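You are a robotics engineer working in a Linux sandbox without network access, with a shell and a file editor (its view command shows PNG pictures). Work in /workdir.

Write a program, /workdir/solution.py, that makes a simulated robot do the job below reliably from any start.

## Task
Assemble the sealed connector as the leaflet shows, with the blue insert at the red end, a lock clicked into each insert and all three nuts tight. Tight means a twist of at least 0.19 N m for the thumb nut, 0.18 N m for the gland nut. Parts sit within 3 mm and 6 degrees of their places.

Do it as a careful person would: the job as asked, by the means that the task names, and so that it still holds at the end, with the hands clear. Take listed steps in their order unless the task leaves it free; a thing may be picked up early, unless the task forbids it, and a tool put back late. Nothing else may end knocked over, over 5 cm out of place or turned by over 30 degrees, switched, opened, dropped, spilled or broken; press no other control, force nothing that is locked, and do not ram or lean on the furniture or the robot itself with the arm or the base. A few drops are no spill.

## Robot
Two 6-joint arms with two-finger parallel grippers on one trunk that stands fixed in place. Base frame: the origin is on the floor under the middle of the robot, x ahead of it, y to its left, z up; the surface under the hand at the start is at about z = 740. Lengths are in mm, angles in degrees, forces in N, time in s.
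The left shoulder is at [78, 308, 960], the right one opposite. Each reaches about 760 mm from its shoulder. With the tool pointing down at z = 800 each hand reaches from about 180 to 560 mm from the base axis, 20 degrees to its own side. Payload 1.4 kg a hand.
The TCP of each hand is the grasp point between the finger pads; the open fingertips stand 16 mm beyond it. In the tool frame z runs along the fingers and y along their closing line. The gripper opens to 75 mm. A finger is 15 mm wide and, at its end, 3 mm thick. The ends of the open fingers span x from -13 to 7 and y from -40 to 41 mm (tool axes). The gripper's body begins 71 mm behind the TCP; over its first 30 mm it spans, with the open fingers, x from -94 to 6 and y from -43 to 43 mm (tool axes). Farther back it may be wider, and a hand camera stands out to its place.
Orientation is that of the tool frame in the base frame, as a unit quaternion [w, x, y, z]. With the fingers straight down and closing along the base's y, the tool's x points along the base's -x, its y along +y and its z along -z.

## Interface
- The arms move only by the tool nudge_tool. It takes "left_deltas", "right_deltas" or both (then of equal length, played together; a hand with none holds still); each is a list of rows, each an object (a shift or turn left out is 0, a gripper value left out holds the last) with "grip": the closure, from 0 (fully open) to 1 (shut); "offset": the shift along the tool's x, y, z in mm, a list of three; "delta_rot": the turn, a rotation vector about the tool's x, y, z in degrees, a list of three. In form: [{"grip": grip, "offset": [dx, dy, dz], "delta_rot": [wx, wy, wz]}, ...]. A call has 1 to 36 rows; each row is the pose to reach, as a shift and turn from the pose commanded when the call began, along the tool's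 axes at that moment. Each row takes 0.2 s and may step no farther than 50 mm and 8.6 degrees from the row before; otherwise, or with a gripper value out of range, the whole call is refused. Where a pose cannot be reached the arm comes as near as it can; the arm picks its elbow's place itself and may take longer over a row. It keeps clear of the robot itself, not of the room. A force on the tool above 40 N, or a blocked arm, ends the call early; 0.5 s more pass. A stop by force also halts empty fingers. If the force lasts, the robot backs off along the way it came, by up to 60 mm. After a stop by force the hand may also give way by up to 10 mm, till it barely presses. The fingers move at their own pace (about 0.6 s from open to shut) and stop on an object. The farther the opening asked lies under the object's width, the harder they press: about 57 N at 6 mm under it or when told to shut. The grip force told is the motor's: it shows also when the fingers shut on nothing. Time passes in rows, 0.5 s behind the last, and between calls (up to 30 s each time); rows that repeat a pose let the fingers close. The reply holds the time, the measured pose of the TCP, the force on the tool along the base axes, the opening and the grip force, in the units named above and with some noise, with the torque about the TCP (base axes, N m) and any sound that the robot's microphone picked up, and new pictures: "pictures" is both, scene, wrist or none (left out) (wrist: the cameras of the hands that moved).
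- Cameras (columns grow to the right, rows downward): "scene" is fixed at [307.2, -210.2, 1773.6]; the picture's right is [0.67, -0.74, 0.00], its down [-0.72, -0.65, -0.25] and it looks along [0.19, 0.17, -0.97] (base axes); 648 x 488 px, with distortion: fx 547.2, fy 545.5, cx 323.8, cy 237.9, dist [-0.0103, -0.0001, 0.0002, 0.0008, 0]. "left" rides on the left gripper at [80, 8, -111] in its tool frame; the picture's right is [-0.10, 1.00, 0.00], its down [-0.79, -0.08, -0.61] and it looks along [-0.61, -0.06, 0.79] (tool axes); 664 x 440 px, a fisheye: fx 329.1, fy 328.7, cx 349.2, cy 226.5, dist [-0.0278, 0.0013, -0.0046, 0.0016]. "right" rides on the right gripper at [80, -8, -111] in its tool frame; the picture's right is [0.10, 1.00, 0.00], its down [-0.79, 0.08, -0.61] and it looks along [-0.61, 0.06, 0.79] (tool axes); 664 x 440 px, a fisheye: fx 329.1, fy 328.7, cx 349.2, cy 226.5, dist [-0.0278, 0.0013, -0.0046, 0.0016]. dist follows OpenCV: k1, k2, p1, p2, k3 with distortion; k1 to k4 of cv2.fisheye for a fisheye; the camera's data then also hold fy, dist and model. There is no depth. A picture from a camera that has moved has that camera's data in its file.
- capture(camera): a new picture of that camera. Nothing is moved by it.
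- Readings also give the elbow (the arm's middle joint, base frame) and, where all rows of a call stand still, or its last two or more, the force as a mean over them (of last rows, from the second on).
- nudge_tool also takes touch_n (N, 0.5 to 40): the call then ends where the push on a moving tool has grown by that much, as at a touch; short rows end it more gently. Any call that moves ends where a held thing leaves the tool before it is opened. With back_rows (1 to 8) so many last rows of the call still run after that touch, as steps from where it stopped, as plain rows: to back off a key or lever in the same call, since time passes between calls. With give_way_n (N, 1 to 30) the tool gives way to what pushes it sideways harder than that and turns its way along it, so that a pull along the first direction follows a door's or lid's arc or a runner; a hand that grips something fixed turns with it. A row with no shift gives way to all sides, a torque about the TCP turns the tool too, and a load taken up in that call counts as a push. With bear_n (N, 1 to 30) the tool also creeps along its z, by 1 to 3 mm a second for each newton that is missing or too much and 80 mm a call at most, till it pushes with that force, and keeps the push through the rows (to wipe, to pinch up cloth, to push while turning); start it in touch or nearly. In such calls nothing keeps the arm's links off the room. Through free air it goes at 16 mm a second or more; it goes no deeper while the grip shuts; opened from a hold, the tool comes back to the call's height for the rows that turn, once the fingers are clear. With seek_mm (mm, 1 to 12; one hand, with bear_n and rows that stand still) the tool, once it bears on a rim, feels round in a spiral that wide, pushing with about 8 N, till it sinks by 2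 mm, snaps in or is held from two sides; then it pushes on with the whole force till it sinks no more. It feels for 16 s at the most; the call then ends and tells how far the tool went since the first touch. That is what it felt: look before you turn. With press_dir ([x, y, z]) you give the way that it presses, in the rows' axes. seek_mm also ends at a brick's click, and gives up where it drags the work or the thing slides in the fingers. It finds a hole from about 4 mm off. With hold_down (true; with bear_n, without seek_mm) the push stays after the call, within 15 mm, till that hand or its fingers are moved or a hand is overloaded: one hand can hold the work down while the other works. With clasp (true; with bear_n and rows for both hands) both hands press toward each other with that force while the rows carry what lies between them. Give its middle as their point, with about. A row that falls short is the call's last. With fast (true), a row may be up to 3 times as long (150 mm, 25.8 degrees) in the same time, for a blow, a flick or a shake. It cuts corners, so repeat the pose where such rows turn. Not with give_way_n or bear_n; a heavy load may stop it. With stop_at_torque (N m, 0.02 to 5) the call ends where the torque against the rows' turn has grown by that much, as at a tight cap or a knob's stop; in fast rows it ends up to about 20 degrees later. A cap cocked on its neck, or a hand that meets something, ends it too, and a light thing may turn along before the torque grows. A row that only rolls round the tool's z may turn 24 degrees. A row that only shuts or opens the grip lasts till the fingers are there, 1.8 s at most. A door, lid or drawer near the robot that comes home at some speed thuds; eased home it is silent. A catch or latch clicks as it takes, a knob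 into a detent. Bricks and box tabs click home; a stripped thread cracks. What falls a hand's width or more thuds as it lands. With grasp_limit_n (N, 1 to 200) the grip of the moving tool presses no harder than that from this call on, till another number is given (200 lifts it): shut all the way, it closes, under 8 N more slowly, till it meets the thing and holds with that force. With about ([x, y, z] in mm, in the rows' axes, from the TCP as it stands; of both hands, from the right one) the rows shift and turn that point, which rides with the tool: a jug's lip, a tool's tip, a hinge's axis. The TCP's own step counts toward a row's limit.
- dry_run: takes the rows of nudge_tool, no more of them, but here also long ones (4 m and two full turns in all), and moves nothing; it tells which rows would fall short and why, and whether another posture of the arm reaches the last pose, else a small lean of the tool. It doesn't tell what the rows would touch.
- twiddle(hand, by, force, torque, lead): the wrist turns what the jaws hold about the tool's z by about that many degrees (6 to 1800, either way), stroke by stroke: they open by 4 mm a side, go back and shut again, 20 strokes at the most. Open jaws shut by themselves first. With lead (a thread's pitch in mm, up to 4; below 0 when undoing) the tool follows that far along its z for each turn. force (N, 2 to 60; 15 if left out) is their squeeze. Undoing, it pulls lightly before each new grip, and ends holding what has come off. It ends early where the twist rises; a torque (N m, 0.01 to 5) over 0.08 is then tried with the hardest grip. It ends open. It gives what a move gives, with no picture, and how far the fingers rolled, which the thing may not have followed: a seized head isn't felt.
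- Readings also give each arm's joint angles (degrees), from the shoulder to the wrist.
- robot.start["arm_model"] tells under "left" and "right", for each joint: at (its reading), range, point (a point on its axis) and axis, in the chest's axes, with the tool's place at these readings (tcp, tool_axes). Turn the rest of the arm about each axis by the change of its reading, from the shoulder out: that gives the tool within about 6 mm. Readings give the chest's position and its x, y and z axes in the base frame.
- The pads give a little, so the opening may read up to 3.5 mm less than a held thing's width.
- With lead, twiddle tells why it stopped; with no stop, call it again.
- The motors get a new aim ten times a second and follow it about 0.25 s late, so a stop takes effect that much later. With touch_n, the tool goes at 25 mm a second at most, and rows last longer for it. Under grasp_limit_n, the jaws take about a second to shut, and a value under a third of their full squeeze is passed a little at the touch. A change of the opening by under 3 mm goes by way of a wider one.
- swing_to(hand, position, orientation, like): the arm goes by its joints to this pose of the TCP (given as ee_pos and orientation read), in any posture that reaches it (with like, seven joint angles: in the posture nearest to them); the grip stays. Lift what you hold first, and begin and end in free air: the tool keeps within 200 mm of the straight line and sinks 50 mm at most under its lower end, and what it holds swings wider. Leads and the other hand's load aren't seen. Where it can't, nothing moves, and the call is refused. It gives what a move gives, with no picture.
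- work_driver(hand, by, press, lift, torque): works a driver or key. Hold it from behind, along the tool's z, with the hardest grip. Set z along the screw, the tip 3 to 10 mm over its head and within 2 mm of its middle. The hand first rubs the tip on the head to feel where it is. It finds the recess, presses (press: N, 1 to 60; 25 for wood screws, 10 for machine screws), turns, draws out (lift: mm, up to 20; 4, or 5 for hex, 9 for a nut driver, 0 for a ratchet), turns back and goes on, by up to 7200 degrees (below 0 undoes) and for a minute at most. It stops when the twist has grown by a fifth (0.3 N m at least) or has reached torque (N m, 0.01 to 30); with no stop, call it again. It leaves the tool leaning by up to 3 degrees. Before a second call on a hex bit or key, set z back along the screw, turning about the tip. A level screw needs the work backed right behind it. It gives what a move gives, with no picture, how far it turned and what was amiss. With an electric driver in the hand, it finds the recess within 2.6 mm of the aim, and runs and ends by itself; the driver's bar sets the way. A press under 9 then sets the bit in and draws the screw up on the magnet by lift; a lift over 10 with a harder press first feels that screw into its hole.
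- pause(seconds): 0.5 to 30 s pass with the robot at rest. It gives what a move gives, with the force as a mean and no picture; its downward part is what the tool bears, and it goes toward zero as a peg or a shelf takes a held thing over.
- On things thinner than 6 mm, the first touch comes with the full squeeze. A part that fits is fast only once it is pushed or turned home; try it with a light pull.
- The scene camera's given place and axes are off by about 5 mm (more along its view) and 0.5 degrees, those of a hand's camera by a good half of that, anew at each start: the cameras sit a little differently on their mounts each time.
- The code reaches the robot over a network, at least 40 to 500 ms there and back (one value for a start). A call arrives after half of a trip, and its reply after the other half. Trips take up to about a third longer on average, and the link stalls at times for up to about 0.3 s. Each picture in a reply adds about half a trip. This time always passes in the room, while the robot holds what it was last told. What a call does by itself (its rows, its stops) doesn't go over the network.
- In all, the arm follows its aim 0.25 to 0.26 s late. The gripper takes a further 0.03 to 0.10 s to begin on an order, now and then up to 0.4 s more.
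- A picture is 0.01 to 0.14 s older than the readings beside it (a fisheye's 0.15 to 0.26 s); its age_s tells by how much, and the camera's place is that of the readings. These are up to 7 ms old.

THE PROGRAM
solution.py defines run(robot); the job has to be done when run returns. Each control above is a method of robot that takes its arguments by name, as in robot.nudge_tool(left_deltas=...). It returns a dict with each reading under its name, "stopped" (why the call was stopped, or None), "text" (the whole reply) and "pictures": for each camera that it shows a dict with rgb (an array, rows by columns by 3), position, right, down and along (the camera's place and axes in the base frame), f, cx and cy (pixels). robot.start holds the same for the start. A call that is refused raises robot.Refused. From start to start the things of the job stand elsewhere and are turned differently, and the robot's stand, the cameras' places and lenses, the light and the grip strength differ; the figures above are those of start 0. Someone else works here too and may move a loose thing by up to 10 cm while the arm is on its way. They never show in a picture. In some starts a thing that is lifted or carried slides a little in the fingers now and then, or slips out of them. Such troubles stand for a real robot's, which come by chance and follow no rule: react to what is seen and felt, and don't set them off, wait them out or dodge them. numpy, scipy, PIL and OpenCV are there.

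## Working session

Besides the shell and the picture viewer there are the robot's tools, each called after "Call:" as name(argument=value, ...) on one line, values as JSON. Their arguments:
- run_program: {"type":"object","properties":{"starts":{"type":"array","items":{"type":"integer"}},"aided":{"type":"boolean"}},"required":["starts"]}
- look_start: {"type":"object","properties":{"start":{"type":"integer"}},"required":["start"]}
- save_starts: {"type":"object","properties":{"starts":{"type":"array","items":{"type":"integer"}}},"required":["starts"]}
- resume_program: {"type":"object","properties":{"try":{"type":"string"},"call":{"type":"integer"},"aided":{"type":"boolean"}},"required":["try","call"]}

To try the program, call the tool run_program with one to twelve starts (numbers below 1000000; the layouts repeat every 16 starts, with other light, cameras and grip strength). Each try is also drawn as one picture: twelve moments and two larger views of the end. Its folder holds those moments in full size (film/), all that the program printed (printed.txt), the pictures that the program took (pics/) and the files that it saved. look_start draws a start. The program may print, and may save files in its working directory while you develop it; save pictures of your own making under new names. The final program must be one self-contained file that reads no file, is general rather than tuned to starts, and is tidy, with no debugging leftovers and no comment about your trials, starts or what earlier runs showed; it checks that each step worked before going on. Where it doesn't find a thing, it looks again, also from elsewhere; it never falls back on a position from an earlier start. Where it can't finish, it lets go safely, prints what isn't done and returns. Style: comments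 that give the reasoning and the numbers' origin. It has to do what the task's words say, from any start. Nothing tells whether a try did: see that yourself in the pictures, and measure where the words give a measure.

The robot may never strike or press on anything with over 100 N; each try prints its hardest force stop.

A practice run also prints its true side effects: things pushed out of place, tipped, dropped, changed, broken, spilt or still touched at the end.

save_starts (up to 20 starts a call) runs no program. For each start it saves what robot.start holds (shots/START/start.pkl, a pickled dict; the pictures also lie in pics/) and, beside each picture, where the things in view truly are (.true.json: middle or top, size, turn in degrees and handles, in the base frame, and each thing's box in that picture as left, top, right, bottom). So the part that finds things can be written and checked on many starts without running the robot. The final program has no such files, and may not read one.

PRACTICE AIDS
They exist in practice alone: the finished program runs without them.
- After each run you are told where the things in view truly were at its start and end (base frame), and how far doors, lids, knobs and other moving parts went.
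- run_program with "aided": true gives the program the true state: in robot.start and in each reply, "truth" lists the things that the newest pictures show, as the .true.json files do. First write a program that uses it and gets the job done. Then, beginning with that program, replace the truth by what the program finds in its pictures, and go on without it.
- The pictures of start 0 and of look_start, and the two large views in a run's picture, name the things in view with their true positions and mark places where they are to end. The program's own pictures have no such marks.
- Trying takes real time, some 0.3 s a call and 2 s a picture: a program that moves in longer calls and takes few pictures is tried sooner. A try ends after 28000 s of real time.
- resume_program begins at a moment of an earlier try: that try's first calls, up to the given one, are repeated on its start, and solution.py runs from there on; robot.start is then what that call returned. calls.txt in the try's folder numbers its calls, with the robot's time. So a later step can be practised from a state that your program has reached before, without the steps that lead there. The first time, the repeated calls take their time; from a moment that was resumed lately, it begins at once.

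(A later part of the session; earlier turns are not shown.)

```bash
cd /workdir; grep -c view runs/005*/out.txt; grep -h UNREACH runs/005*/out.txt | head; head -30 runs/005_start0/out.txt | cut -c1-200
```

```text
runs/005_start0/out.txt:14
runs/005_start1/out.txt:14
runs/005_start12/out.txt:14
runs/005_start13/out.txt:14
runs/005_start14/out.txt:14
runs/005_start15/out.txt:14
runs/005_start2/out.txt:14
runs/005_start3/out.txt:14
runs/005_start4/out.txt:14
runs/005_start5/out.txt:14
runs/005_start6/out.txt:14
runs/005_start9/out.txt:14
[1] l 1 at [270.9 430.  984.6] err [ 0.9 -0.  -0.4  0.5 -0.1  0.3] F [ 1.9 -0.7  0.1] w 75.0  
[2] r 8 at [ 269.6 -430.2  985.4] err [-0.4 -0.2  0.4 -0.3  0.2 -0.1] F [-0.2 -0.4 -1.2] w 75.0  
[3] l 9 at [239.1 150.3 933.3] err [-3.9  0.3  2.1 -0.3  0.1 -0.7] F [-0.6  0.5 -0.9] w 75.0  
[3] view 0
[4] l 5 at [383.6 139.5 923.7] err [ 1.5 -0.5  0.  -0.1 -0.2  0.3] F [-1.1  0.4 -0.4] w 75.0  
[4] view 1
[5] l 5 at [507.4 129.9 915.2] err [-0.7 -0.1  0.6 -0.4  0.1  0.2] F [-2.8  0.4 -0.6] w 75.0  
[5] view 2
[5] 80 30 250
[6] l 8 at [530.2 -48.1 870.4] err [-1.1  1.  -1.8  0.6  0.1 -0.4] F [ 2.9 -2.   0.6] w 75.0  
[6] view 3
[6] 0 30 290
[7] l 11 at [535.9   8.5 889.7] err [ 0.4  0.   0.  -0.4 -0.   0.4] F [-1.9  0.6 -1.1] w 75.0  
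[7] view 4
[7] 0 30 290
[8] l 6 at [478.2 -65.2 887.7] err [-2.3  1.1 -2.   0.1  0.1 -0.6] F [ 1.4 -1.5 -0.6] w 75.0  
[8] view 5
[8] -80 30 250
[9] l 11 at [536.  -45.4 873.9] err [ 1.8 -0.3  1.7 -0.1 -0.2  0.7] F [ 0.7 -0.1 -0.4] w 75.0  
[9] view 6
[10] l 16 at [332.1 201.7 959.8] err [ 2.1  1.7 -0.2  0.2 -0.  -0.6] F [ 1.1 -0.9 -0.4] w 75.0  
[11] l 7 at [269.  429.7 985.2] err [-1.  -0.3  0.2  0.2  0.1  0.2] F [ 0.3 -0.2 -0.3] w 75.0  
[12] r 9 at [ 242.9 -149.5  932.5] err [-0.1  0.5  1.3  0.2 -0.2  0.1] F [-0.8 -0.2 -0.6] w 75.0  
[12] view 7
[13] r 5 at [ 382.5 -139.7  923.8] err [ 0.4  0.3  0.1  0.1 -0.1 -0.1] F [-1.   0.4 -0.1] w 75.0  
[13] view 8
[14] r 5 at [ 507.2 -130.   915.3] err [-0.9  0.   0.7  0.1  0.1 -0.1] F [1.9 0.  1.7] w 75.0  
[14] view 9
[14] -80 20 250
[15] r 9 at [542.3 -98.  879.4] err [-0.2  0.1 -2.  -0.3 -0.   0.2] F [3.  1.2 0.2] w 75.0  
```

```bash
cd /workdir && ls -la . src dev runs && cat src/a_geom.py src/b_arm.py
```

```text
.:
total 60
drwxr-xr-x  8 agent agent  4096 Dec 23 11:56 .
drwxr-xr-x 22 root  root   4096 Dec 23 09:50 ..
drwxr-xr-x  2 agent agent  4096 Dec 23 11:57 dev
drwxr-xr-x  2 agent agent  4096 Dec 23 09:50 pics
drwxr-xr-x 20 agent agent  4096 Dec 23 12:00 runs
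drwxr-xr-x 18 agent agent  4096 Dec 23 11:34 shots
-rw-r--r--  1 agent agent 24707 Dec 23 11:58 solution.py
drwxr-xr-x  2 agent agent  4096 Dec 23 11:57 src
drwxr-xr-x  3 agent agent  4096 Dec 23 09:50 start0

dev:
total 72
drwxr-xr-x 2 agent agent 4096 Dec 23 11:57 .
drwxr-xr-x 8 agent agent 4096 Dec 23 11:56 ..
-rw-r--r-- 1 agent agent 2924 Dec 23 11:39 base.py
-rw-r--r-- 1 agent agent 3844 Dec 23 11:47 base2.py
-rw-r--r-- 1 agent agent  544 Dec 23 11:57 build.py
-rw-r--r-- 1 agent agent 1655 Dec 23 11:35 e1.py
-rw-r--r-- 1 agent agent 2164 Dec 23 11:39 e2.py
-rw-r--r-- 1 agent agent 3350 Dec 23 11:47 e3.py
-rw-r--r-- 1 agent agent 1258 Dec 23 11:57 e4.py
-rw-r--r-- 1 agent agent 1499 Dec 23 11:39 kin0.py
-rw-r--r-- 1 agent agent  626 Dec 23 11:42 t1.py
-rw-r--r-- 1 agent agent 2326 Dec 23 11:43 t2.py
-rw-r--r-- 1 agent agent  927 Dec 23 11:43 t3.py
-rw-r--r-- 1 agent agent 1157 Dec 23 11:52 t4.py
-rw-r--r-- 1 agent agent 1079 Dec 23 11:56 t5.py
-rw-r--r-- 1 agent agent  700 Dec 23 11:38 view.py
-rw-r--r-- 1 agent agent 6697 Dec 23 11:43 vis0.py

runs:
total 80
drwxr-xr-x 20 agent agent 4096 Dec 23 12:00 .
drwxr-xr-x  8 agent agent 4096 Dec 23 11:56 ..
drwxr-xr-x  4 agent agent 4096 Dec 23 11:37 002_start0
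drwxr-xr-x  4 agent agent 4096 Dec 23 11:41 003_start10
drwxr-xr-x  4 agent agent 4096 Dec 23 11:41 003_start11
drwxr-xr-x  4 agent agent 4096 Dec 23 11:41 003_start7
drwxr-xr-x  4 agent agent 4096 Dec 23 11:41 003_start8
drwxr-xr-x  4 agent agent 4096 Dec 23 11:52 004_start10
drwxr-xr-x  4 agent agent 4096 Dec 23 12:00 005_start0
drwxr-xr-x  4 agent agent 4096 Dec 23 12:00 005_start1
drwxr-xr-x  4 agent agent 4096 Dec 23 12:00 005_start12
drwxr-xr-x  4 agent agent 4096 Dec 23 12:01 005_start13
drwxr-xr-x  4 agent agent 4096 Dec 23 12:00 005_start14
drwxr-xr-x  4 agent agent 4096 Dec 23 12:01 005_start15
drwxr-xr-x  4 agent agent 4096 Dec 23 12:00 005_start2
drwxr-xr-x  4 agent agent 4096 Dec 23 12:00 005_start3
drwxr-xr-x  4 agent agent 4096 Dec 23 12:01 005_start4
drwxr-xr-x  4 agent agent 4096 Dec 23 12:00 005_start5
drwxr-xr-x  4 agent agent 4096 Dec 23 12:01 005_start6
drwxr-xr-x  4 agent agent 4096 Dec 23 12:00 005_start9

src:
total 44
drwxr-xr-x 2 agent agent 4096 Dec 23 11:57 .
drwxr-xr-x 8 agent agent 4096 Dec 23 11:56 ..
-rw-r--r-- 1 agent agent 2450 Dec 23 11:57 a_geom.py
-rw-r--r-- 1 agent agent 7070 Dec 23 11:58 b_arm.py
-rw-r--r-- 1 agent agent 4916 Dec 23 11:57 c_model.py
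-rw-r--r-- 1 agent agent  870 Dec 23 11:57 d_parts.py
-rw-r--r-- 1 agent agent 6831 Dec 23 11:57 e_view.py
-rw-r--r-- 1 agent agent 1310 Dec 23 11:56 z_dbg.py
import itertools
import math

import cv2
import numpy as np
from scipy.optimize import least_squares
from scipy.spatial import ConvexHull

TABLE = 740.0   # height of the work surface in the base frame, from the task


class Setback(Exception):
    """A step did not work; the job looks again and tries once more."""


# ---------------------------------------------------------------- geometry
# Poses are 4 x 4 matrices; lengths are in mm and angles in degrees.

def rot(*vector):
    return cv2.Rodrigues(np.radians(np.array(vector, float).ravel()))[0]


def rotvec(R):
    """The rotation vector of R, by way of the quaternion, which stays exact near a half turn."""
    (a, b, c), (d, e, f), (g, h, i) = R[:3, :3]
    K = np.array([[1 + a + e + i, h - f, c - g, d - b], [h - f, 1 + a - e - i, b + d, c + g],
                  [c - g, b + d, 1 - a + e - i, f + h], [d - b, c + g, f + h, 1 - a - e + i]])
    q = K[K.diagonal().argmax()]
    q = q if q[0] >= 0 else -q
    size = norm(q[1:])
    return q[1:] * (math.degrees(2 * math.atan2(size, q[0])) / max(size, 1e-12))


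def norm(v):
    return math.sqrt(float(np.dot(v, v)))


def frame(R=None, p=(0, 0, 0)):
    T = np.eye(4)
    if R is not None:
        T[:3, :3] = R
    T[:3, 3] = p
    return T


def shift(x, y, z):
    return frame(None, (x, y, z))


def turn(x, y, z):
    return frame(rot(x, y, z))


def inv(T):
    return frame(T[:3, :3].T, -T[:3, :3].T @ T[:3, 3])


def apply(T, points):
    return np.asarray(points, float) @ T[:3, :3].T + T[:3, 3]


def twist(x):
    return frame(rot(x[3:]), x[:3])


def untwist(T):
    return np.r_[T[:3, 3], rotvec(T)]


def gap(A, B):
    """Distance and angle between two poses."""
    return norm(A[:3, 3] - B[:3, 3]), norm(rotvec(A[:3, :3].T @ B[:3, :3]))


def between(A, B, share):
    R = A[:3, :3] @ rot(share * rotvec(A[:3, :3].T @ B[:3, :3]))
    return frame(R, A[:3, 3] + share * (B[:3, 3] - A[:3, 3]))


def raised(T, height):
    return shift(0, 0, height) @ T


def on_table(x, y, yaw):
    return frame(rot(0, 0, yaw), (x, y, TABLE))


def heading(T):
    return math.degrees(math.atan2(T[1, 0], T[0, 0]))


def lean(T):
    return math.degrees(math.acos(min(1.0, max(-1.0, T[2, 2]))))


def downward(yaw, pitch=0.0, roll=0.0):
    """Tool orientation with the fingers down; a positive pitch points them away from the camera."""
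    return rot(0, 0, yaw) @ rot(0, -pitch, 0) @ rot(roll, 0, 0) @ np.diag([-1.0, 1.0, -1.0])


# ---------------------------------------------------------------- arms
# Link lengths, worked out from robot.start["arm_model"]: first axis to shoulder, upper arm,
# forearm, wrist link, and the TCP as seen from where the last two axes cross.
SHOULDER, UPPER_ARM, FOREARM, WRIST = 20.0, 264.0, 252.3, 74.0
TCP_OFFSET = np.array([44.0, 0.0, 166.3])
ELBOW_ZERO = 13.76   # the elbow's reading with the arm straight
JOINTS = [0, 1, 3, 4, 5, 6]   # the third of the seven readings is a dummy


class Arm:
    """One arm. Its poses are true ones: the readings plus the joint offsets found by calibration."""

    def __init__(self, robot, side):
        self.robot, self.side = robot, side
        self.sign = 1 if side == "right" else -1
        model = robot.start["arm_model"][side]
        self.base = np.array(robot.start["chest position"]) + [*model["point"][0][:2], 0.0]
        self.low, self.high = np.array(model["range"])[JOINTS].T
        self.offsets = np.zeros(6)
        self.held = None
        self.read(robot.start)
        self.aim = self.reading
        self.mount = inv(self.reading) @ camera_frame(robot.start["pictures"][side])

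    def forward(self, q):
        s = self.sign
        T = frame(rot(0, 0, s * q[0]), self.base) @ frame(rot(0, q[1], 0), (SHOULDER, 0, 0))
        T = T @ frame(rot(0, q[2] - ELBOW_ZERO, 0), (0, 0, UPPER_ARM))
        T = T @ frame(rot(0, q[3] + ELBOW_ZERO, 0), (0, 0, FOREARM))
        T = T @ frame(rot(s * (q[4] - 90), 0, 0), (0, 0, WRIST))
        return T @ turn(0, 0, s * q[5]) @ frame(None, TCP_OFFSET)

    def inverse(self, T):
        """Joint angles for a tool pose (elbow up), and how much farther the arm could stretch."""
        wx, wy, wz = T[:3, 3] - T[:3, :3] @ TCP_OFFSET - self.base
        (xx, _, zx), (xy, _, zy), (xz, _, zz) = T[:3, :3].tolist()
        swing = math.atan2(wy, wx)
        c, s = math.cos(swing), math.sin(swing)
        out = math.asin(max(-1.0, min(1.0, zy * c - zx * s)))
        link = math.atan2(zx * c + zy * s, zz) % math.tau
        r = math.hypot(wx, wy) - SHOULDER - WRIST * math.sin(link)
        h = wz - WRIST * math.cos(link)
        span = math.hypot(r, h)
        cosine = (span ** 2 - UPPER_ARM ** 2 - FOREARM ** 2) / (2 * UPPER_ARM * FOREARM)
        bend = math.acos(max(-1.0, min(1.0, cosine)))
        upper = math.atan2(r, h) - math.atan2(FOREARM * math.sin(bend),
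                                              UPPER_ARM + FOREARM * math.cos(bend))
        roll = math.atan2((xy * c - xx * s) / max(math.cos(out), 1e-6),
                          (xx * c + xy * s) * math.cos(link) - xz * math.sin(link))
        q = np.degrees([self.sign * swing, upper, bend, link - upper - bend,
                        math.pi / 2 - self.sign * out, self.sign * roll])
        return q + [0, 0, ELBOW_ZERO, -ELBOW_ZERO, 0, 0], UPPER_ARM + FOREARM - span

    def slack(self, T):
        """Least room left at T, in mm of stretch or degrees to a joint's end; below 0: no reach."""
        q, stretch = self.inverse(T)
        q = q - self.offsets
        return min(stretch, (q - self.low).min(), (self.high - q).min())

    def true_pose(self, reading):
        return self.forward(self.inverse(reading)[0] + self.offsets)

    def as_read(self, T):
        return self.forward(self.inverse(T)[0] - self.offsets)

    @property
    def pose(self):
        return self.true_pose(self.reading)

    def read(self, reply):
        w, x, y, z = reply[self.side + "_orientation"]
        size = math.sqrt(x * x + y * y + z * z)
        R = rot(np.array([x, y, z]) / size * math.degrees(2 * math.atan2(size, w)))
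        self.reading = frame(R, reply[self.side + "_ee_pos"])
        self.opening = reply[self.side + "_grip_width"]
        self.force = np.array(reply.get(self.side + "_mean force", reply[self.side + "_wrist_force"]))
        self.reply = reply

    def send(self, poses, opening=None, look=False, **options):
        """Play true poses as rows. Returns whether all were played to their end."""
        rows = []
        for T in poses:
            step = untwist(inv(self.aim) @ self.as_read(T))
            rows.append({"offset": step[:3].tolist(), "delta_rot": step[3:].tolist()})
            if opening is not None:
                rows[-1]["grip"] = float(np.clip(1 - opening / FULL_OPENING, 0, 1))
        if look:
            options["pictures"] = "wrist"
        self.read(self.robot.nudge_tool(**{self.side + "_deltas": rows}, **options))
        whole = not self.reply["stopped"] and "out of reach" not in self.reply["text"]
        log(self.side[0], len(rows), 'at', self.pose[:3, 3].round(1), 'err', untwist(inv(frame(None, poses[-1][:3, 3])) @ self.pose @ frame(poses[-1][:3, :3].T)).round(1), 'F', self.force.round(1), 'w', self.opening, {k: v for k, v in options.items() if k != 'pictures'} or '', extra(self.reply))  # DBG
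        self.aim = self.as_read(poses[-1]) if whole else self.reading
        return whole

    def follow(self, poses, opening=None, look=False, **options):
        """Like send, for any number of poses. A picture lags by up to 0.26 s, so rest before it."""
        poses = list(poses) + [poses[-1]] * look
        while len(poses) > 18:   # 18 rows of 8 degrees stay under a half turn
            if not self.send(poses[:18], opening, **options):
                return False
            poses = poses[18:]
        return self.send(poses, opening, look, **options)

    def line(self, T, pace=25.0, rest=0, **options):
        """Straight to T, by at most pace mm a row.

        Rows count from the last command, which friction and load keep a little off the hand.
        Counting from the reading instead carries that gap along, and so cancels it.
        """
        self.aim, start = self.reading, self.pose
        distance, angle = gap(start, T)
        count = max(1, math.ceil(max(distance / pace, angle / 7.0)))
        return self.follow([between(start, T, (i + 1) / count) for i in range(count)] + [T] * rest,
                           **options)

    def arc(self, A, B, pace=40.0):
        """Poses from A to B along a straight line in the joints, which is in reach throughout."""
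        a, b = self.inverse(A)[0], self.inverse(B)[0]
        for count in itertools.count(max(1, math.ceil(gap(A, B)[0] / pace))):
            poses = [self.forward(a + (b - a) * i / count) for i in range(count + 1)]
            steps = np.array([gap(P, Q) for P, Q in zip(poses, poses[1:])])
            if (steps.max(0) <= (pace, 8.0)).all():
                return poses[1:]

    def stay(self, rows=1, **options):
        self.aim = self.reading
        return self.send([self.pose] * rows, **options)

    def picture(self):
        """What the hand's camera sees now: from the last reply if that holds it, else taken anew."""
        data = self.reply["pictures"].get(self.side) if self.reply is not self.robot.start else None
        if data is None:
            data = self.robot.capture(camera=self.side)["pictures"][self.side]
        view = View(data, self)
        keep(view, self)  # DBG
        return view
```

```bash
cd /workdir && cat src/c_model.py src/d_parts.py src/e_view.py src/z_dbg.py dev/build.py dev/view.py dev/e4.py
```

```text
# ---------------------------------------------------------------- shapes

class Shape:
    """A rigid thing: convex solids that hide and collide, and the edges that a camera sees of it.

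    solids: (planes, corners); points and tangents: samples along the edges;
    rounds: (pose, radius, height) of cylinders, whose outline depends on the view.
    """

    def __init__(self, solids=(), points=np.zeros((0, 3)), tangents=np.zeros((0, 3)), rounds=()):
        self.solids, self.points, self.tangents = list(solids), points, tangents
        self.rounds = list(rounds)

    def __add__(self, other):
        return Shape(self.solids + other.solids, np.vstack([self.points, other.points]),
                     np.vstack([self.tangents, other.tangents]), self.rounds + other.rounds)

    def at(self, T):
        solids = [(planes @ inv(T), apply(T, corners)) for planes, corners in self.solids]
        return Shape(solids, apply(T, self.points), self.tangents @ T[:3, :3].T,
                     [(T @ C, radius, height) for C, radius, height in self.rounds])

    def body(self):
        return Shape(self.solids)

    @property
    def corners(self):
        return np.vstack([corners for _, corners in self.solids])

    def hides(self, points, eye, margin=-0.12):
        """Which points cannot be seen from eye. A negative margin keeps the shape's own edges."""
        hidden = np.zeros(len(points), bool)
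        for planes, _ in self.solids:
            near = points @ planes[:, :3].T + (planes[:, 3] - margin)
            far = planes[:, :3] @ eye + (planes[:, 3] - margin)
            cross = near / (near - far + 1e-12)
            enter = np.where(near > 0, np.where(far > 0, 2.0, cross), 0.0).max(1)
            leave = np.where((near <= 0) & (far > 0), cross, 1.0).min(1)
            hidden |= enter < leave
        return hidden

    def edges(self, eye):
        """Points and tangents of the edges that show from eye."""
        points, tangents = [self.points], [self.tangents]
        for C, radius, height in self.rounds:
            x, y, _ = apply(inv(C), eye)
            if math.hypot(x, y) > radius:
                half = math.acos(radius / math.hypot(x, y))
                for angle in math.atan2(y, x) + np.array([-half, half]):
                    foot = radius * np.array([math.cos(angle), math.sin(angle), 0.0])
                    side = path([foot, foot + [0, 0, height]]).at(C)
                    points.append(side.points)
                    tangents.append(side.tangents)
        points, tangents = np.vstack(points), np.vstack(tangents)
        seen = ~self.hides(points, eye)
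        return points[seen], tangents[seen]

    def distance(self, points):
        """How far each point lies outside (a lower bound); negative inside."""
        far = np.full(len(points), np.inf)
        for planes, _ in self.solids:
            far = np.minimum(far, (points @ planes[:, :3].T + planes[:, 3]).max(1))
        return far


def path(corners, closed=False, spacing=1.6):
    """Edges from corner to corner. Long ones are sampled more thinly, so that no edge rules."""
    corners = np.array(corners, float)
    points, tangents = [], []
    for a, b in zip(corners, np.roll(corners, -1, 0) if closed else corners[1:]):
        length = norm(b - a)
        count = max(1, round(min(length / spacing, 12 + length / (4 * spacing))))
        points.append(a + (np.arange(count)[:, None] + 0.5) / count * (b - a))
        tangents.append(np.tile((b - a) / length, (count, 1)))
    return Shape((), np.vstack(points), np.vstack(tangents))


def oblong(x, y, z):
    return [(-x, -y, z), (x, -y, z), (x, y, z), (-x, y, z)]


def hole(x, y, z):
    return path(oblong(x, y, z), closed=True)


def ring(radius, z):
    angles = np.linspace(0, math.tau, max(12, round(3.5 * radius)), endpoint=False)
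    c, s = np.cos(angles), np.sin(angles)
    return Shape((), np.c_[radius * c, radius * s, 0 * c + z], np.c_[-s, c, 0 * c])


def solid(corners):
    corners = np.array(corners, float)
    return Shape([(np.unique(ConvexHull(corners).equations.round(6), axis=0), corners)])


def block(x, y, low, high, foot=True):
    """A box of half widths x and y between two heights."""
    bottom, top = oblong(x, y, low), oblong(x, y, high)
    shape = solid(bottom + top) + path(top, closed=True)
    for a, b in zip(bottom, top):
        shape += path([a, b])
    return shape + path(bottom, closed=True) if foot else shape


def drum(radius, low, high, rims=True):
    angles = np.linspace(0, math.tau, 16, endpoint=False)
    shape = solid([(radius * math.cos(a), radius * math.sin(a), z) for a in angles for z in (low, high)])
    shape += Shape(rounds=[(shift(0, 0, low), radius, height := high - low)])
    return shape + ring(radius, low) + ring(radius, low + height) if rims else shape


def row_of(shape, places):
    return sum((shape.at(shift(x, 0, 0)) for x in places), Shape())


# The hand in its tool frame, from the task's figures and from the fingers' outline in pictures.
FULL_OPENING = 75.0
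TIP = np.array([1.0, 0.0, 16.0])   # middle of the fingertips, which span x from -5 to 7


def fingers(opening):
    """Each finger is a triangular plate that thickens from 2.5 mm at its tip to 24 mm at its root."""
    return sum((shape.at(shift(0, side * opening / 2, 0)) for side, shape in FINGER.items()), Shape())


FINGER = {side: solid([(x, side * y, z) for z, back, thick in ((16, -5, 2.5), (-8, -29, 7.5))
                       for x in (7, back) for y in (0, thick)])
          + solid([(x, side * y, z) for z, back, thick in ((-8, -29, 7.5), (-46, -68, 24), (-71, -90, 24))
                   for x in (7, back) for y in (0, thick)]) for side in (-1, 1)}
PALM = solid([(x, y, z) for x in (-94, 7) for y in (-43, 43) for z in (-58, -101)])


# ---------------------------------------------------------------- seeing

def camera_frame(data):
    u, _, v = np.linalg.svd(np.array([data["right"], data["down"], data["along"]], float).T)
    return frame(u @ v, data["position"])


def lookup(image, uv):
    uv = np.ascontiguousarray(uv, np.float32)
    flat = uv.reshape(-1, uv.shape[-2], 2) if uv.ndim > 2 else uv[None]
    values = cv2.remap(image, flat, None, cv2.INTER_LINEAR, borderMode=cv2.BORDER_REPLICATE)
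    return values.reshape(uv.shape[:-1] + image.shape[2:])


class View:
    """A picture of a hand's fisheye camera, with the place that it was taken from."""

    def __init__(self, data, arm):
        self.data, self.arm, self.reading = data, arm, arm.reading
        self.opening = arm.opening
        self.focal = np.array([data["f"], data["fy"]])
        self.centre = np.array([data["cx"], data["cy"]])
        self.lens = np.r_[1.0, data["dist"]][::-1]
        self.image = cv2.GaussianBlur(data["rgb"].astype(np.float32), (0, 0), 0.7)
        self.size = np.array(self.image.shape[1::-1])
        self.place()

    def place(self):
        self.hand = self.arm.true_pose(self.reading)
        self.camera = self.hand @ self.arm.mount
        self.eye = self.camera[:3, 3]
        self.gripper = (fingers(self.opening) + PALM).at(self.hand)

    def project(self, points):
        local = (points - self.eye) @ self.camera[:3, :3]
        r = np.hypot(local[..., 0], local[..., 1]) + 1e-9
        angle = np.minimum(np.arctan2(r, local[..., 2]), 1.5)
        bent = angle * np.polyval(self.lens, angle * angle)
        return local[..., :2] * (bent / r)[..., None] * self.focal + self.centre

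    def rays(self, uv):
        m = (np.asarray(uv, float) - self.centre) / self.focal
        bent = np.hypot(m[..., 0], m[..., 1]) + 1e-9
        angle = bent
        for _ in range(4):
            angle = bent / np.polyval(self.lens, angle * angle)
        local = np.concatenate([m * (np.sin(angle) / bent)[..., None], np.cos(angle)[..., None]], -1)
        return local @ self.camera[:3, :3].T

    def on_plane(self, uv, z):
        rays = self.rays(uv)
        return self.eye + rays * ((z - self.eye[2]) / np.minimum(rays[..., 2:], -0.05))

    def framed(self, uv, border=3):
        """Inside the picture and inside the lens's circle, which is about 345 px in radius."""
        inside = (uv > border).all(-1) & (uv < self.size - 1 - border).all(-1)
        return inside & (np.linalg.norm(uv - self.centre, axis=-1) < 335)

    def shows(self, points, others=Shape(), margin=1.0):
        seen = self.framed(self.project(points)) & ~self.gripper.hides(points, self.eye, margin)
        return seen & ~others.hides(points, self.eye, 0.5)

    def normals(self, points, tangents):
        uv = self.project(points)
        along = self.project(points + 0.1 * tangents) - uv
        along /= np.linalg.norm(along, axis=-1, keepdims=True) + 1e-12
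        return uv, along[..., ::-1] * [1, -1]

    def find_edges(self, uv, normals, window):
        """For each point, how far along its normal the likeliest edge lies (px), and its contrast."""
        steps = np.arange(-window - 1, window + 1.01, 0.5)
        along = normals[:, ::-1] * [1, -1]
        strip = sum(lookup(self.image, (uv + side * along)[:, None] + steps[:, None] * normals[:, None])
                    for side in (-1.3, 0.0, 1.3)) / 3
        slope = np.linalg.norm(strip[:, 2:] - strip[:, :-2], axis=2)
        contrast = slope / np.sqrt(strip[:, 1:-1].mean(2) + 10)   # grain grows with the root of the light
        steps = steps[2:-2]
        peak = (slope[:, 1:-1] >= slope[:, :-2]) & (slope[:, 1:-1] > slope[:, 2:])
        merit = peak * np.minimum(contrast[:, 1:-1], 1.5) * np.exp(-0.5 * (steps / (0.6 * window)) ** 2)
        best, rows = merit.argmax(1), np.arange(len(uv))
        a, b, c = (slope[rows, best + i] for i in range(3))
        offset = steps[best] + np.clip(0.25 * (a - c) / np.minimum(a - 2 * b + c, -1e-6), -0.5, 0.5)
        return offset, contrast[rows, best + 1] * peak[rows, best]


FAINT = 0.25   # the least contrast that stands out of the grain


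class Fit:
    """The pose at which a shape's edges lie on those of one or more pictures.

    spread: how far the pose may lie from prior (mm and degrees, along and about axes).
    score: the share of the visible edges that was found; seen: how many points were visible.
    """

    def __init__(self, views, shape, pose, spread, prior=None, axes=np.eye(3), others=Shape(),
                 windows=(5, 3.5, 2.5, 2, 1.5), margin=1.0):
        prior = pose if prior is None else prior
        stiff = np.diag(1 / np.array(spread, float) ** 2)
        pivot = shape.corners.mean(0) if shape.solids else shape.points.mean(0)
        for window in windows:
            centre = apply(pose, pivot)
            rows, misses, strength = [np.zeros((0, 6))], [np.zeros(0)], [np.zeros(0)]
            for view in views:
                points, tangents = shape.edges(apply(inv(pose), view.eye))
                points, tangents = apply(pose, points), tangents @ pose[:3, :3].T
                seen = view.shows(points, others, margin) if margin else view.framed(view.project(points))
                if not seen.any():
                    continue
                points = points[seen]
                uv, normals = view.normals(points, tangents[seen])
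                slope = np.stack([((view.project(points + 0.05 * axis) - uv) * normals).sum(1) / 0.05
                                  for axis in axes.T], 1)
                rows.append(np.c_[slope, np.radians(np.cross((points - centre) @ axes, slope))])
                miss, contrast = view.find_edges(uv, normals, window)
                misses.append(miss)
                strength.append(contrast)
            J, miss, contrast = np.vstack(rows), np.concatenate(misses), np.concatenate(strength)
            back = np.r_[(apply(prior, pivot) - centre) @ axes,
                         rotvec(prior[:3, :3] @ pose[:3, :3].T) @ axes]
            # Neighbouring samples err together, so each counts as if it were good to 1 px only.
            trust = np.clip(contrast / FAINT - 0.8, 0, 1)
            step = np.zeros(6)
            for _ in range(5):
                weight = trust / (1 + ((miss - J @ step) / (0.3 * window)) ** 2)
                self.information = J.T @ (J * weight[:, None])
                step = np.linalg.solve(self.information + stiff, J.T @ (weight * miss) + stiff @ back)
            pose = shift(*centre + axes @ step[:3]) @ frame(rot(axes @ step[3:])) @ shift(*-centre) @ pose
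        self.pose, self.pivot, self.seen = pose, pivot, len(miss)
        self.score = float((trust * (np.abs(miss - J @ step) < 0.8)).sum()) / max(self.seen, 12)
        self.doubt = np.sqrt(np.linalg.inv(self.information + stiff).diagonal())

import pickle, time, traceback, os
_out = open('out.txt', 'w') if not os.environ.get('OFFLINE') else None
_t0 = time.time(); _views = []; _calls = [0]
np.set_printoptions(suppress=True, linewidth=200)
def log(*a):
    print(f'[{_calls[0]}]', *a, file=_out, flush=True)
_plain = ('_ee_pos', '_orientation', '_wrist_force', '_ft_torque', '_grip_width', '_gripper_force', '_joint angles', '_elbow', 'chest ', 'time_s', 'mean force', 'joints allow')
def extra(r):
    return ' | '.join(l[:330] for l in r['text'].split('\n') if not any(k in l.split(':')[0] for k in _plain))
def keep(view, arm):
    d = dict(view.data); d['rgb'] = cv2.imencode('.png', d['rgb'])[1]
    log('view', len(_views))
    _views.append(1)
    with open('views.pkl', 'ab') as f:
        pickle.dump(dict(data=d, side=arm.side, reading=arm.reading, opening=arm.opening, offsets=arm.offsets.copy(), mount=arm.mount.copy(), truth=arm.robot.truth, call=_calls[0]), f)
class Spy:
    def __init__(s, r):
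        s.r = r; s.start = r.start; s.Refused = r.Refused; s.truth = r.start.get('truth')
        pickle.dump(r.start, open('start.pkl', 'wb'))
    def __getattr__(s, n):
        def f(**k):
            _calls[0] += 1
            r = getattr(s.r, n)(**k)
            s.truth = r.get('truth', s.truth)
            return r
        return f
import sys,glob,re
# build.py [final|dbg] [extra files...] : joins src/*.py into solution.py
mode=sys.argv[1]; extra=sys.argv[2:]
files=sorted(f for f in glob.glob('/workdir/src/*.py') if not f.endswith('z_dbg.py'))
txt=''.join(open(f).read() for f in files)
if mode=='final':
    txt=''.join(l for l in txt.splitlines(True) if not l.rstrip().endswith('# DBG'))
else:
    txt+='\n'+open('/workdir/src/z_dbg.py').read()
for f in extra: txt+='\n'+open(f).read()
open('/workdir/dev/S.py' if mode=='lib' else '/workdir/solution.py','w').write(txt)
import sys,cv2,numpy as np
# usage: view.py out scale cols file[:x0,y0,x1,y1][@r] ...
out,scale,cols=sys.argv[1],float(sys.argv[2]),int(sys.argv[3])
ims=[]
for a in sys.argv[4:]:
    rot=a.endswith('@r'); a=a[:-2] if rot else a
    f,_,c=a.partition(':'); im=cv2.imread(f)
    if c:
        x0,y0,x1,y1=map(int,c.split(',')); im=im[y0:y1,x0:x1]
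    if rot: im=im[::-1,::-1]
    ims.append(cv2.resize(im,None,fx=scale,fy=scale,interpolation=cv2.INTER_CUBIC))
h=max(i.shape[0] for i in ims); w=max(i.shape[1] for i in ims)
rows=(len(ims)+cols-1)//cols
M=np.zeros((h*rows,w*cols,3),np.uint8)
for k,i in enumerate(ims): M[k//cols*h:k//cols*h+i.shape[0],k%cols*w:k%cols*w+i.shape[1]]=i
cv2.imwrite(out,M)
def run(robot):
    robot=Spy(robot)
    arms={s:Arm(robot,s) for s in('left','right')}
    def travel(a,T,**k):
        if a.slack(T)<3: log('UNREACH',T[:3,3],a.slack(T)); return
        a.aim=a.reading; a.follow(a.arc(a.pose,T),**k)
    park=lambda a:frame(downward(0),(270,-a.sign*430,985))
    for a in arms.values(): travel(a,park(a))
    t=[t for t in robot.truth if t['name']=='connector shell'][0]
    for a in arms.values():
        s=a.sign
        for x,y,z,yaw,pitch in((175,150,1050,0,-6),(310,140,1040,0,-4),(410,130,1010,0,10)):
            R=downward(s*yaw,pitch); T=frame(R,np.array([x,-s*y,z])-R@[80,0,-111])
            travel(a,T,look=True); a.picture()
        c=np.array([*t['centre'][:2],765]); az=math.degrees(math.atan2(*(c-a.base)[1::-1]))
        for dy,tilt,side in((-s*80,0,0),(0,0,-18),(0,0,18),(s*80,0,0)):
            for tilt,dist in itertools.product((-10,0,10,20,30),(215,250,290)):
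                R=rot(0,0,az)@rot(side,-tilt,0)@downward(dy)
                T=frame(R,c-R@(np.array([-.33,0,.94])*dist)-R@[80,0,-111])
                if T[2,3]>855 and a.slack(T)>8: break
            log(dy,tilt,dist)
            travel(a,T,look=True); a.picture()
        travel(a,frame(downward(0),(330,-s*200,960))); travel(a,park(a))
```

```bash
cd /workdir && ls runs/005_start0 runs/005_start0/pics | head -50; cat runs/005_start0/out.txt | cut -c1-200 | head -50; cat /tmp/ls.py
```

```text
runs/005_start0:
calls.txt
film
film.png
out.txt
pics
printed.txt
solution.py
start.pkl
views.pkl

runs/005_start0/pics:
000_left.json
000_left.png
000_right.json
000_right.png
000_scene.json
000_scene.png
003_left.json
003_left.png
005_left.json
005_left.png
006_left.json
006_left.png
007_left.json
007_left.png
009_left.json
009_left.png
010_left.json
010_left.png
011_left.json
011_left.png
016_right.json
016_right.png
017_right.json
017_right.png
018_right.json
018_right.png
020_right.json
020_right.png
021_right.json
021_right.png
023_right.json
023_right.png
024_right.json
024_right.png
[1] l 1 at [270.9 430.  984.6] err [ 0.9 -0.  -0.4  0.5 -0.1  0.3] F [ 1.9 -0.7  0.1] w 75.0  
[2] r 8 at [ 269.6 -430.2  985.4] err [-0.4 -0.2  0.4 -0.3  0.2 -0.1] F [-0.2 -0.4 -1.2] w 75.0  
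[3] l 9 at [239.1 150.3 933.3] err [-3.9  0.3  2.1 -0.3  0.1 -0.7] F [-0.6  0.5 -0.9] w 75.0  
[3] view 0
[4] l 5 at [383.6 139.5 923.7] err [ 1.5 -0.5  0.  -0.1 -0.2  0.3] F [-1.1  0.4 -0.4] w 75.0  
[4] view 1
[5] l 5 at [507.4 129.9 915.2] err [-0.7 -0.1  0.6 -0.4  0.1  0.2] F [-2.8  0.4 -0.6] w 75.0  
[5] view 2
[5] 80 30 250
[6] l 8 at [530.2 -48.1 870.4] err [-1.1  1.  -1.8  0.6  0.1 -0.4] F [ 2.9 -2.   0.6] w 75.0  
[6] view 3
[6] 0 30 290
[7] l 11 at [535.9   8.5 889.7] err [ 0.4  0.   0.  -0.4 -0.   0.4] F [-1.9  0.6 -1.1] w 75.0  
[7] view 4
[7] 0 30 290
[8] l 6 at [478.2 -65.2 887.7] err [-2.3  1.1 -2.   0.1  0.1 -0.6] F [ 1.4 -1.5 -0.6] w 75.0  
[8] view 5
[8] -80 30 250
[9] l 11 at [536.  -45.4 873.9] err [ 1.8 -0.3  1.7 -0.1 -0.2  0.7] F [ 0.7 -0.1 -0.4] w 75.0  
[9] view 6
[10] l 16 at [332.1 201.7 959.8] err [ 2.1  1.7 -0.2  0.2 -0.  -0.6] F [ 1.1 -0.9 -0.4] w 75.0  
[11] l 7 at [269.  429.7 985.2] err [-1.  -0.3  0.2  0.2  0.1  0.2] F [ 0.3 -0.2 -0.3] w 75.0  
[12] r 9 at [ 242.9 -149.5  932.5] err [-0.1  0.5  1.3  0.2 -0.2  0.1] F [-0.8 -0.2 -0.6] w 75.0  
[12] view 7
[13] r 5 at [ 382.5 -139.7  923.8] err [ 0.4  0.3  0.1  0.1 -0.1 -0.1] F [-1.   0.4 -0.1] w 75.0  
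[13] view 8
[14] r 5 at [ 507.2 -130.   915.3] err [-0.9  0.   0.7  0.1  0.1 -0.1] F [1.9 0.  1.7] w 75.0  
[14] view 9
[14] -80 20 250
[15] r 9 at [542.3 -98.  879.4] err [-0.2  0.1 -2.  -0.3 -0.   0.2] F [3.  1.2 0.2] w 75.0  
[15] view 10
[15] 0 20 250
[16] r 12 at [528.7 -65.6 876.7] err [ 0.7  0.6  2.   0.4 -0.1 -0.1] F [-2.  -1.6 -0.3] w 75.0  
[16] view 11
[16] 0 20 250
[17] r 6 at [ 556.1 -136.3  873.7] err [-0.5 -0.9 -1.  -0.4 -0.1 -0.2] F [ 0.2 -0.3  0.2] w 75.0  
[17] view 12
[17] 80 20 250
[18] r 12 at [ 544.5 -101.5  881.1] err [ 0.1  1.1 -0.3  0.2  0.3 -0.1] F [ 0.3  0.7 -0.8] w 75.0  
[18] view 13
[19] r 14 at [ 331.5 -201.5  959.6] err [ 1.5 -1.5 -0.4 -0.1 -0.5  0.7] F [0.4 0.1 0.2] w 75.0  
[20] r 7 at [ 268.5 -431.4  985.8] err [-1.5 -1.4  0.8 -0.3  0.2 -0.3] F [0.6 1.5 0.8] w 75.0  
import json,pickle
for s in range(16):
    T={}
    for c in ['scene','left','right']:
        for t in json.load(open(f'shots/{s}/pics/000_{c}.true.json'))['things']:
            T[(t['name'],tuple(t['centre']))]=t
    st=pickle.load(open(f'shots/{s}/start.pkl','rb'))
    print('==',s,'L',st['left_ee_pos'],'R',st['right_ee_pos'],'chest',st['chest position'],'cam',st['pictures']['scene']['position'],st['pictures']['scene']['f'], 'wf',st['pictures']['right']['f'])
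    print('   '+'; '.join(f"{k[0].replace(' contact insert','').replace('connector ','').replace('insert ','')} {[int(x) for x in k[1]]} y{int(t['yaw'])}"+(f" t{t['tilt']}" if t['tilt'] else '') for k,t in sorted(T.items())))
```

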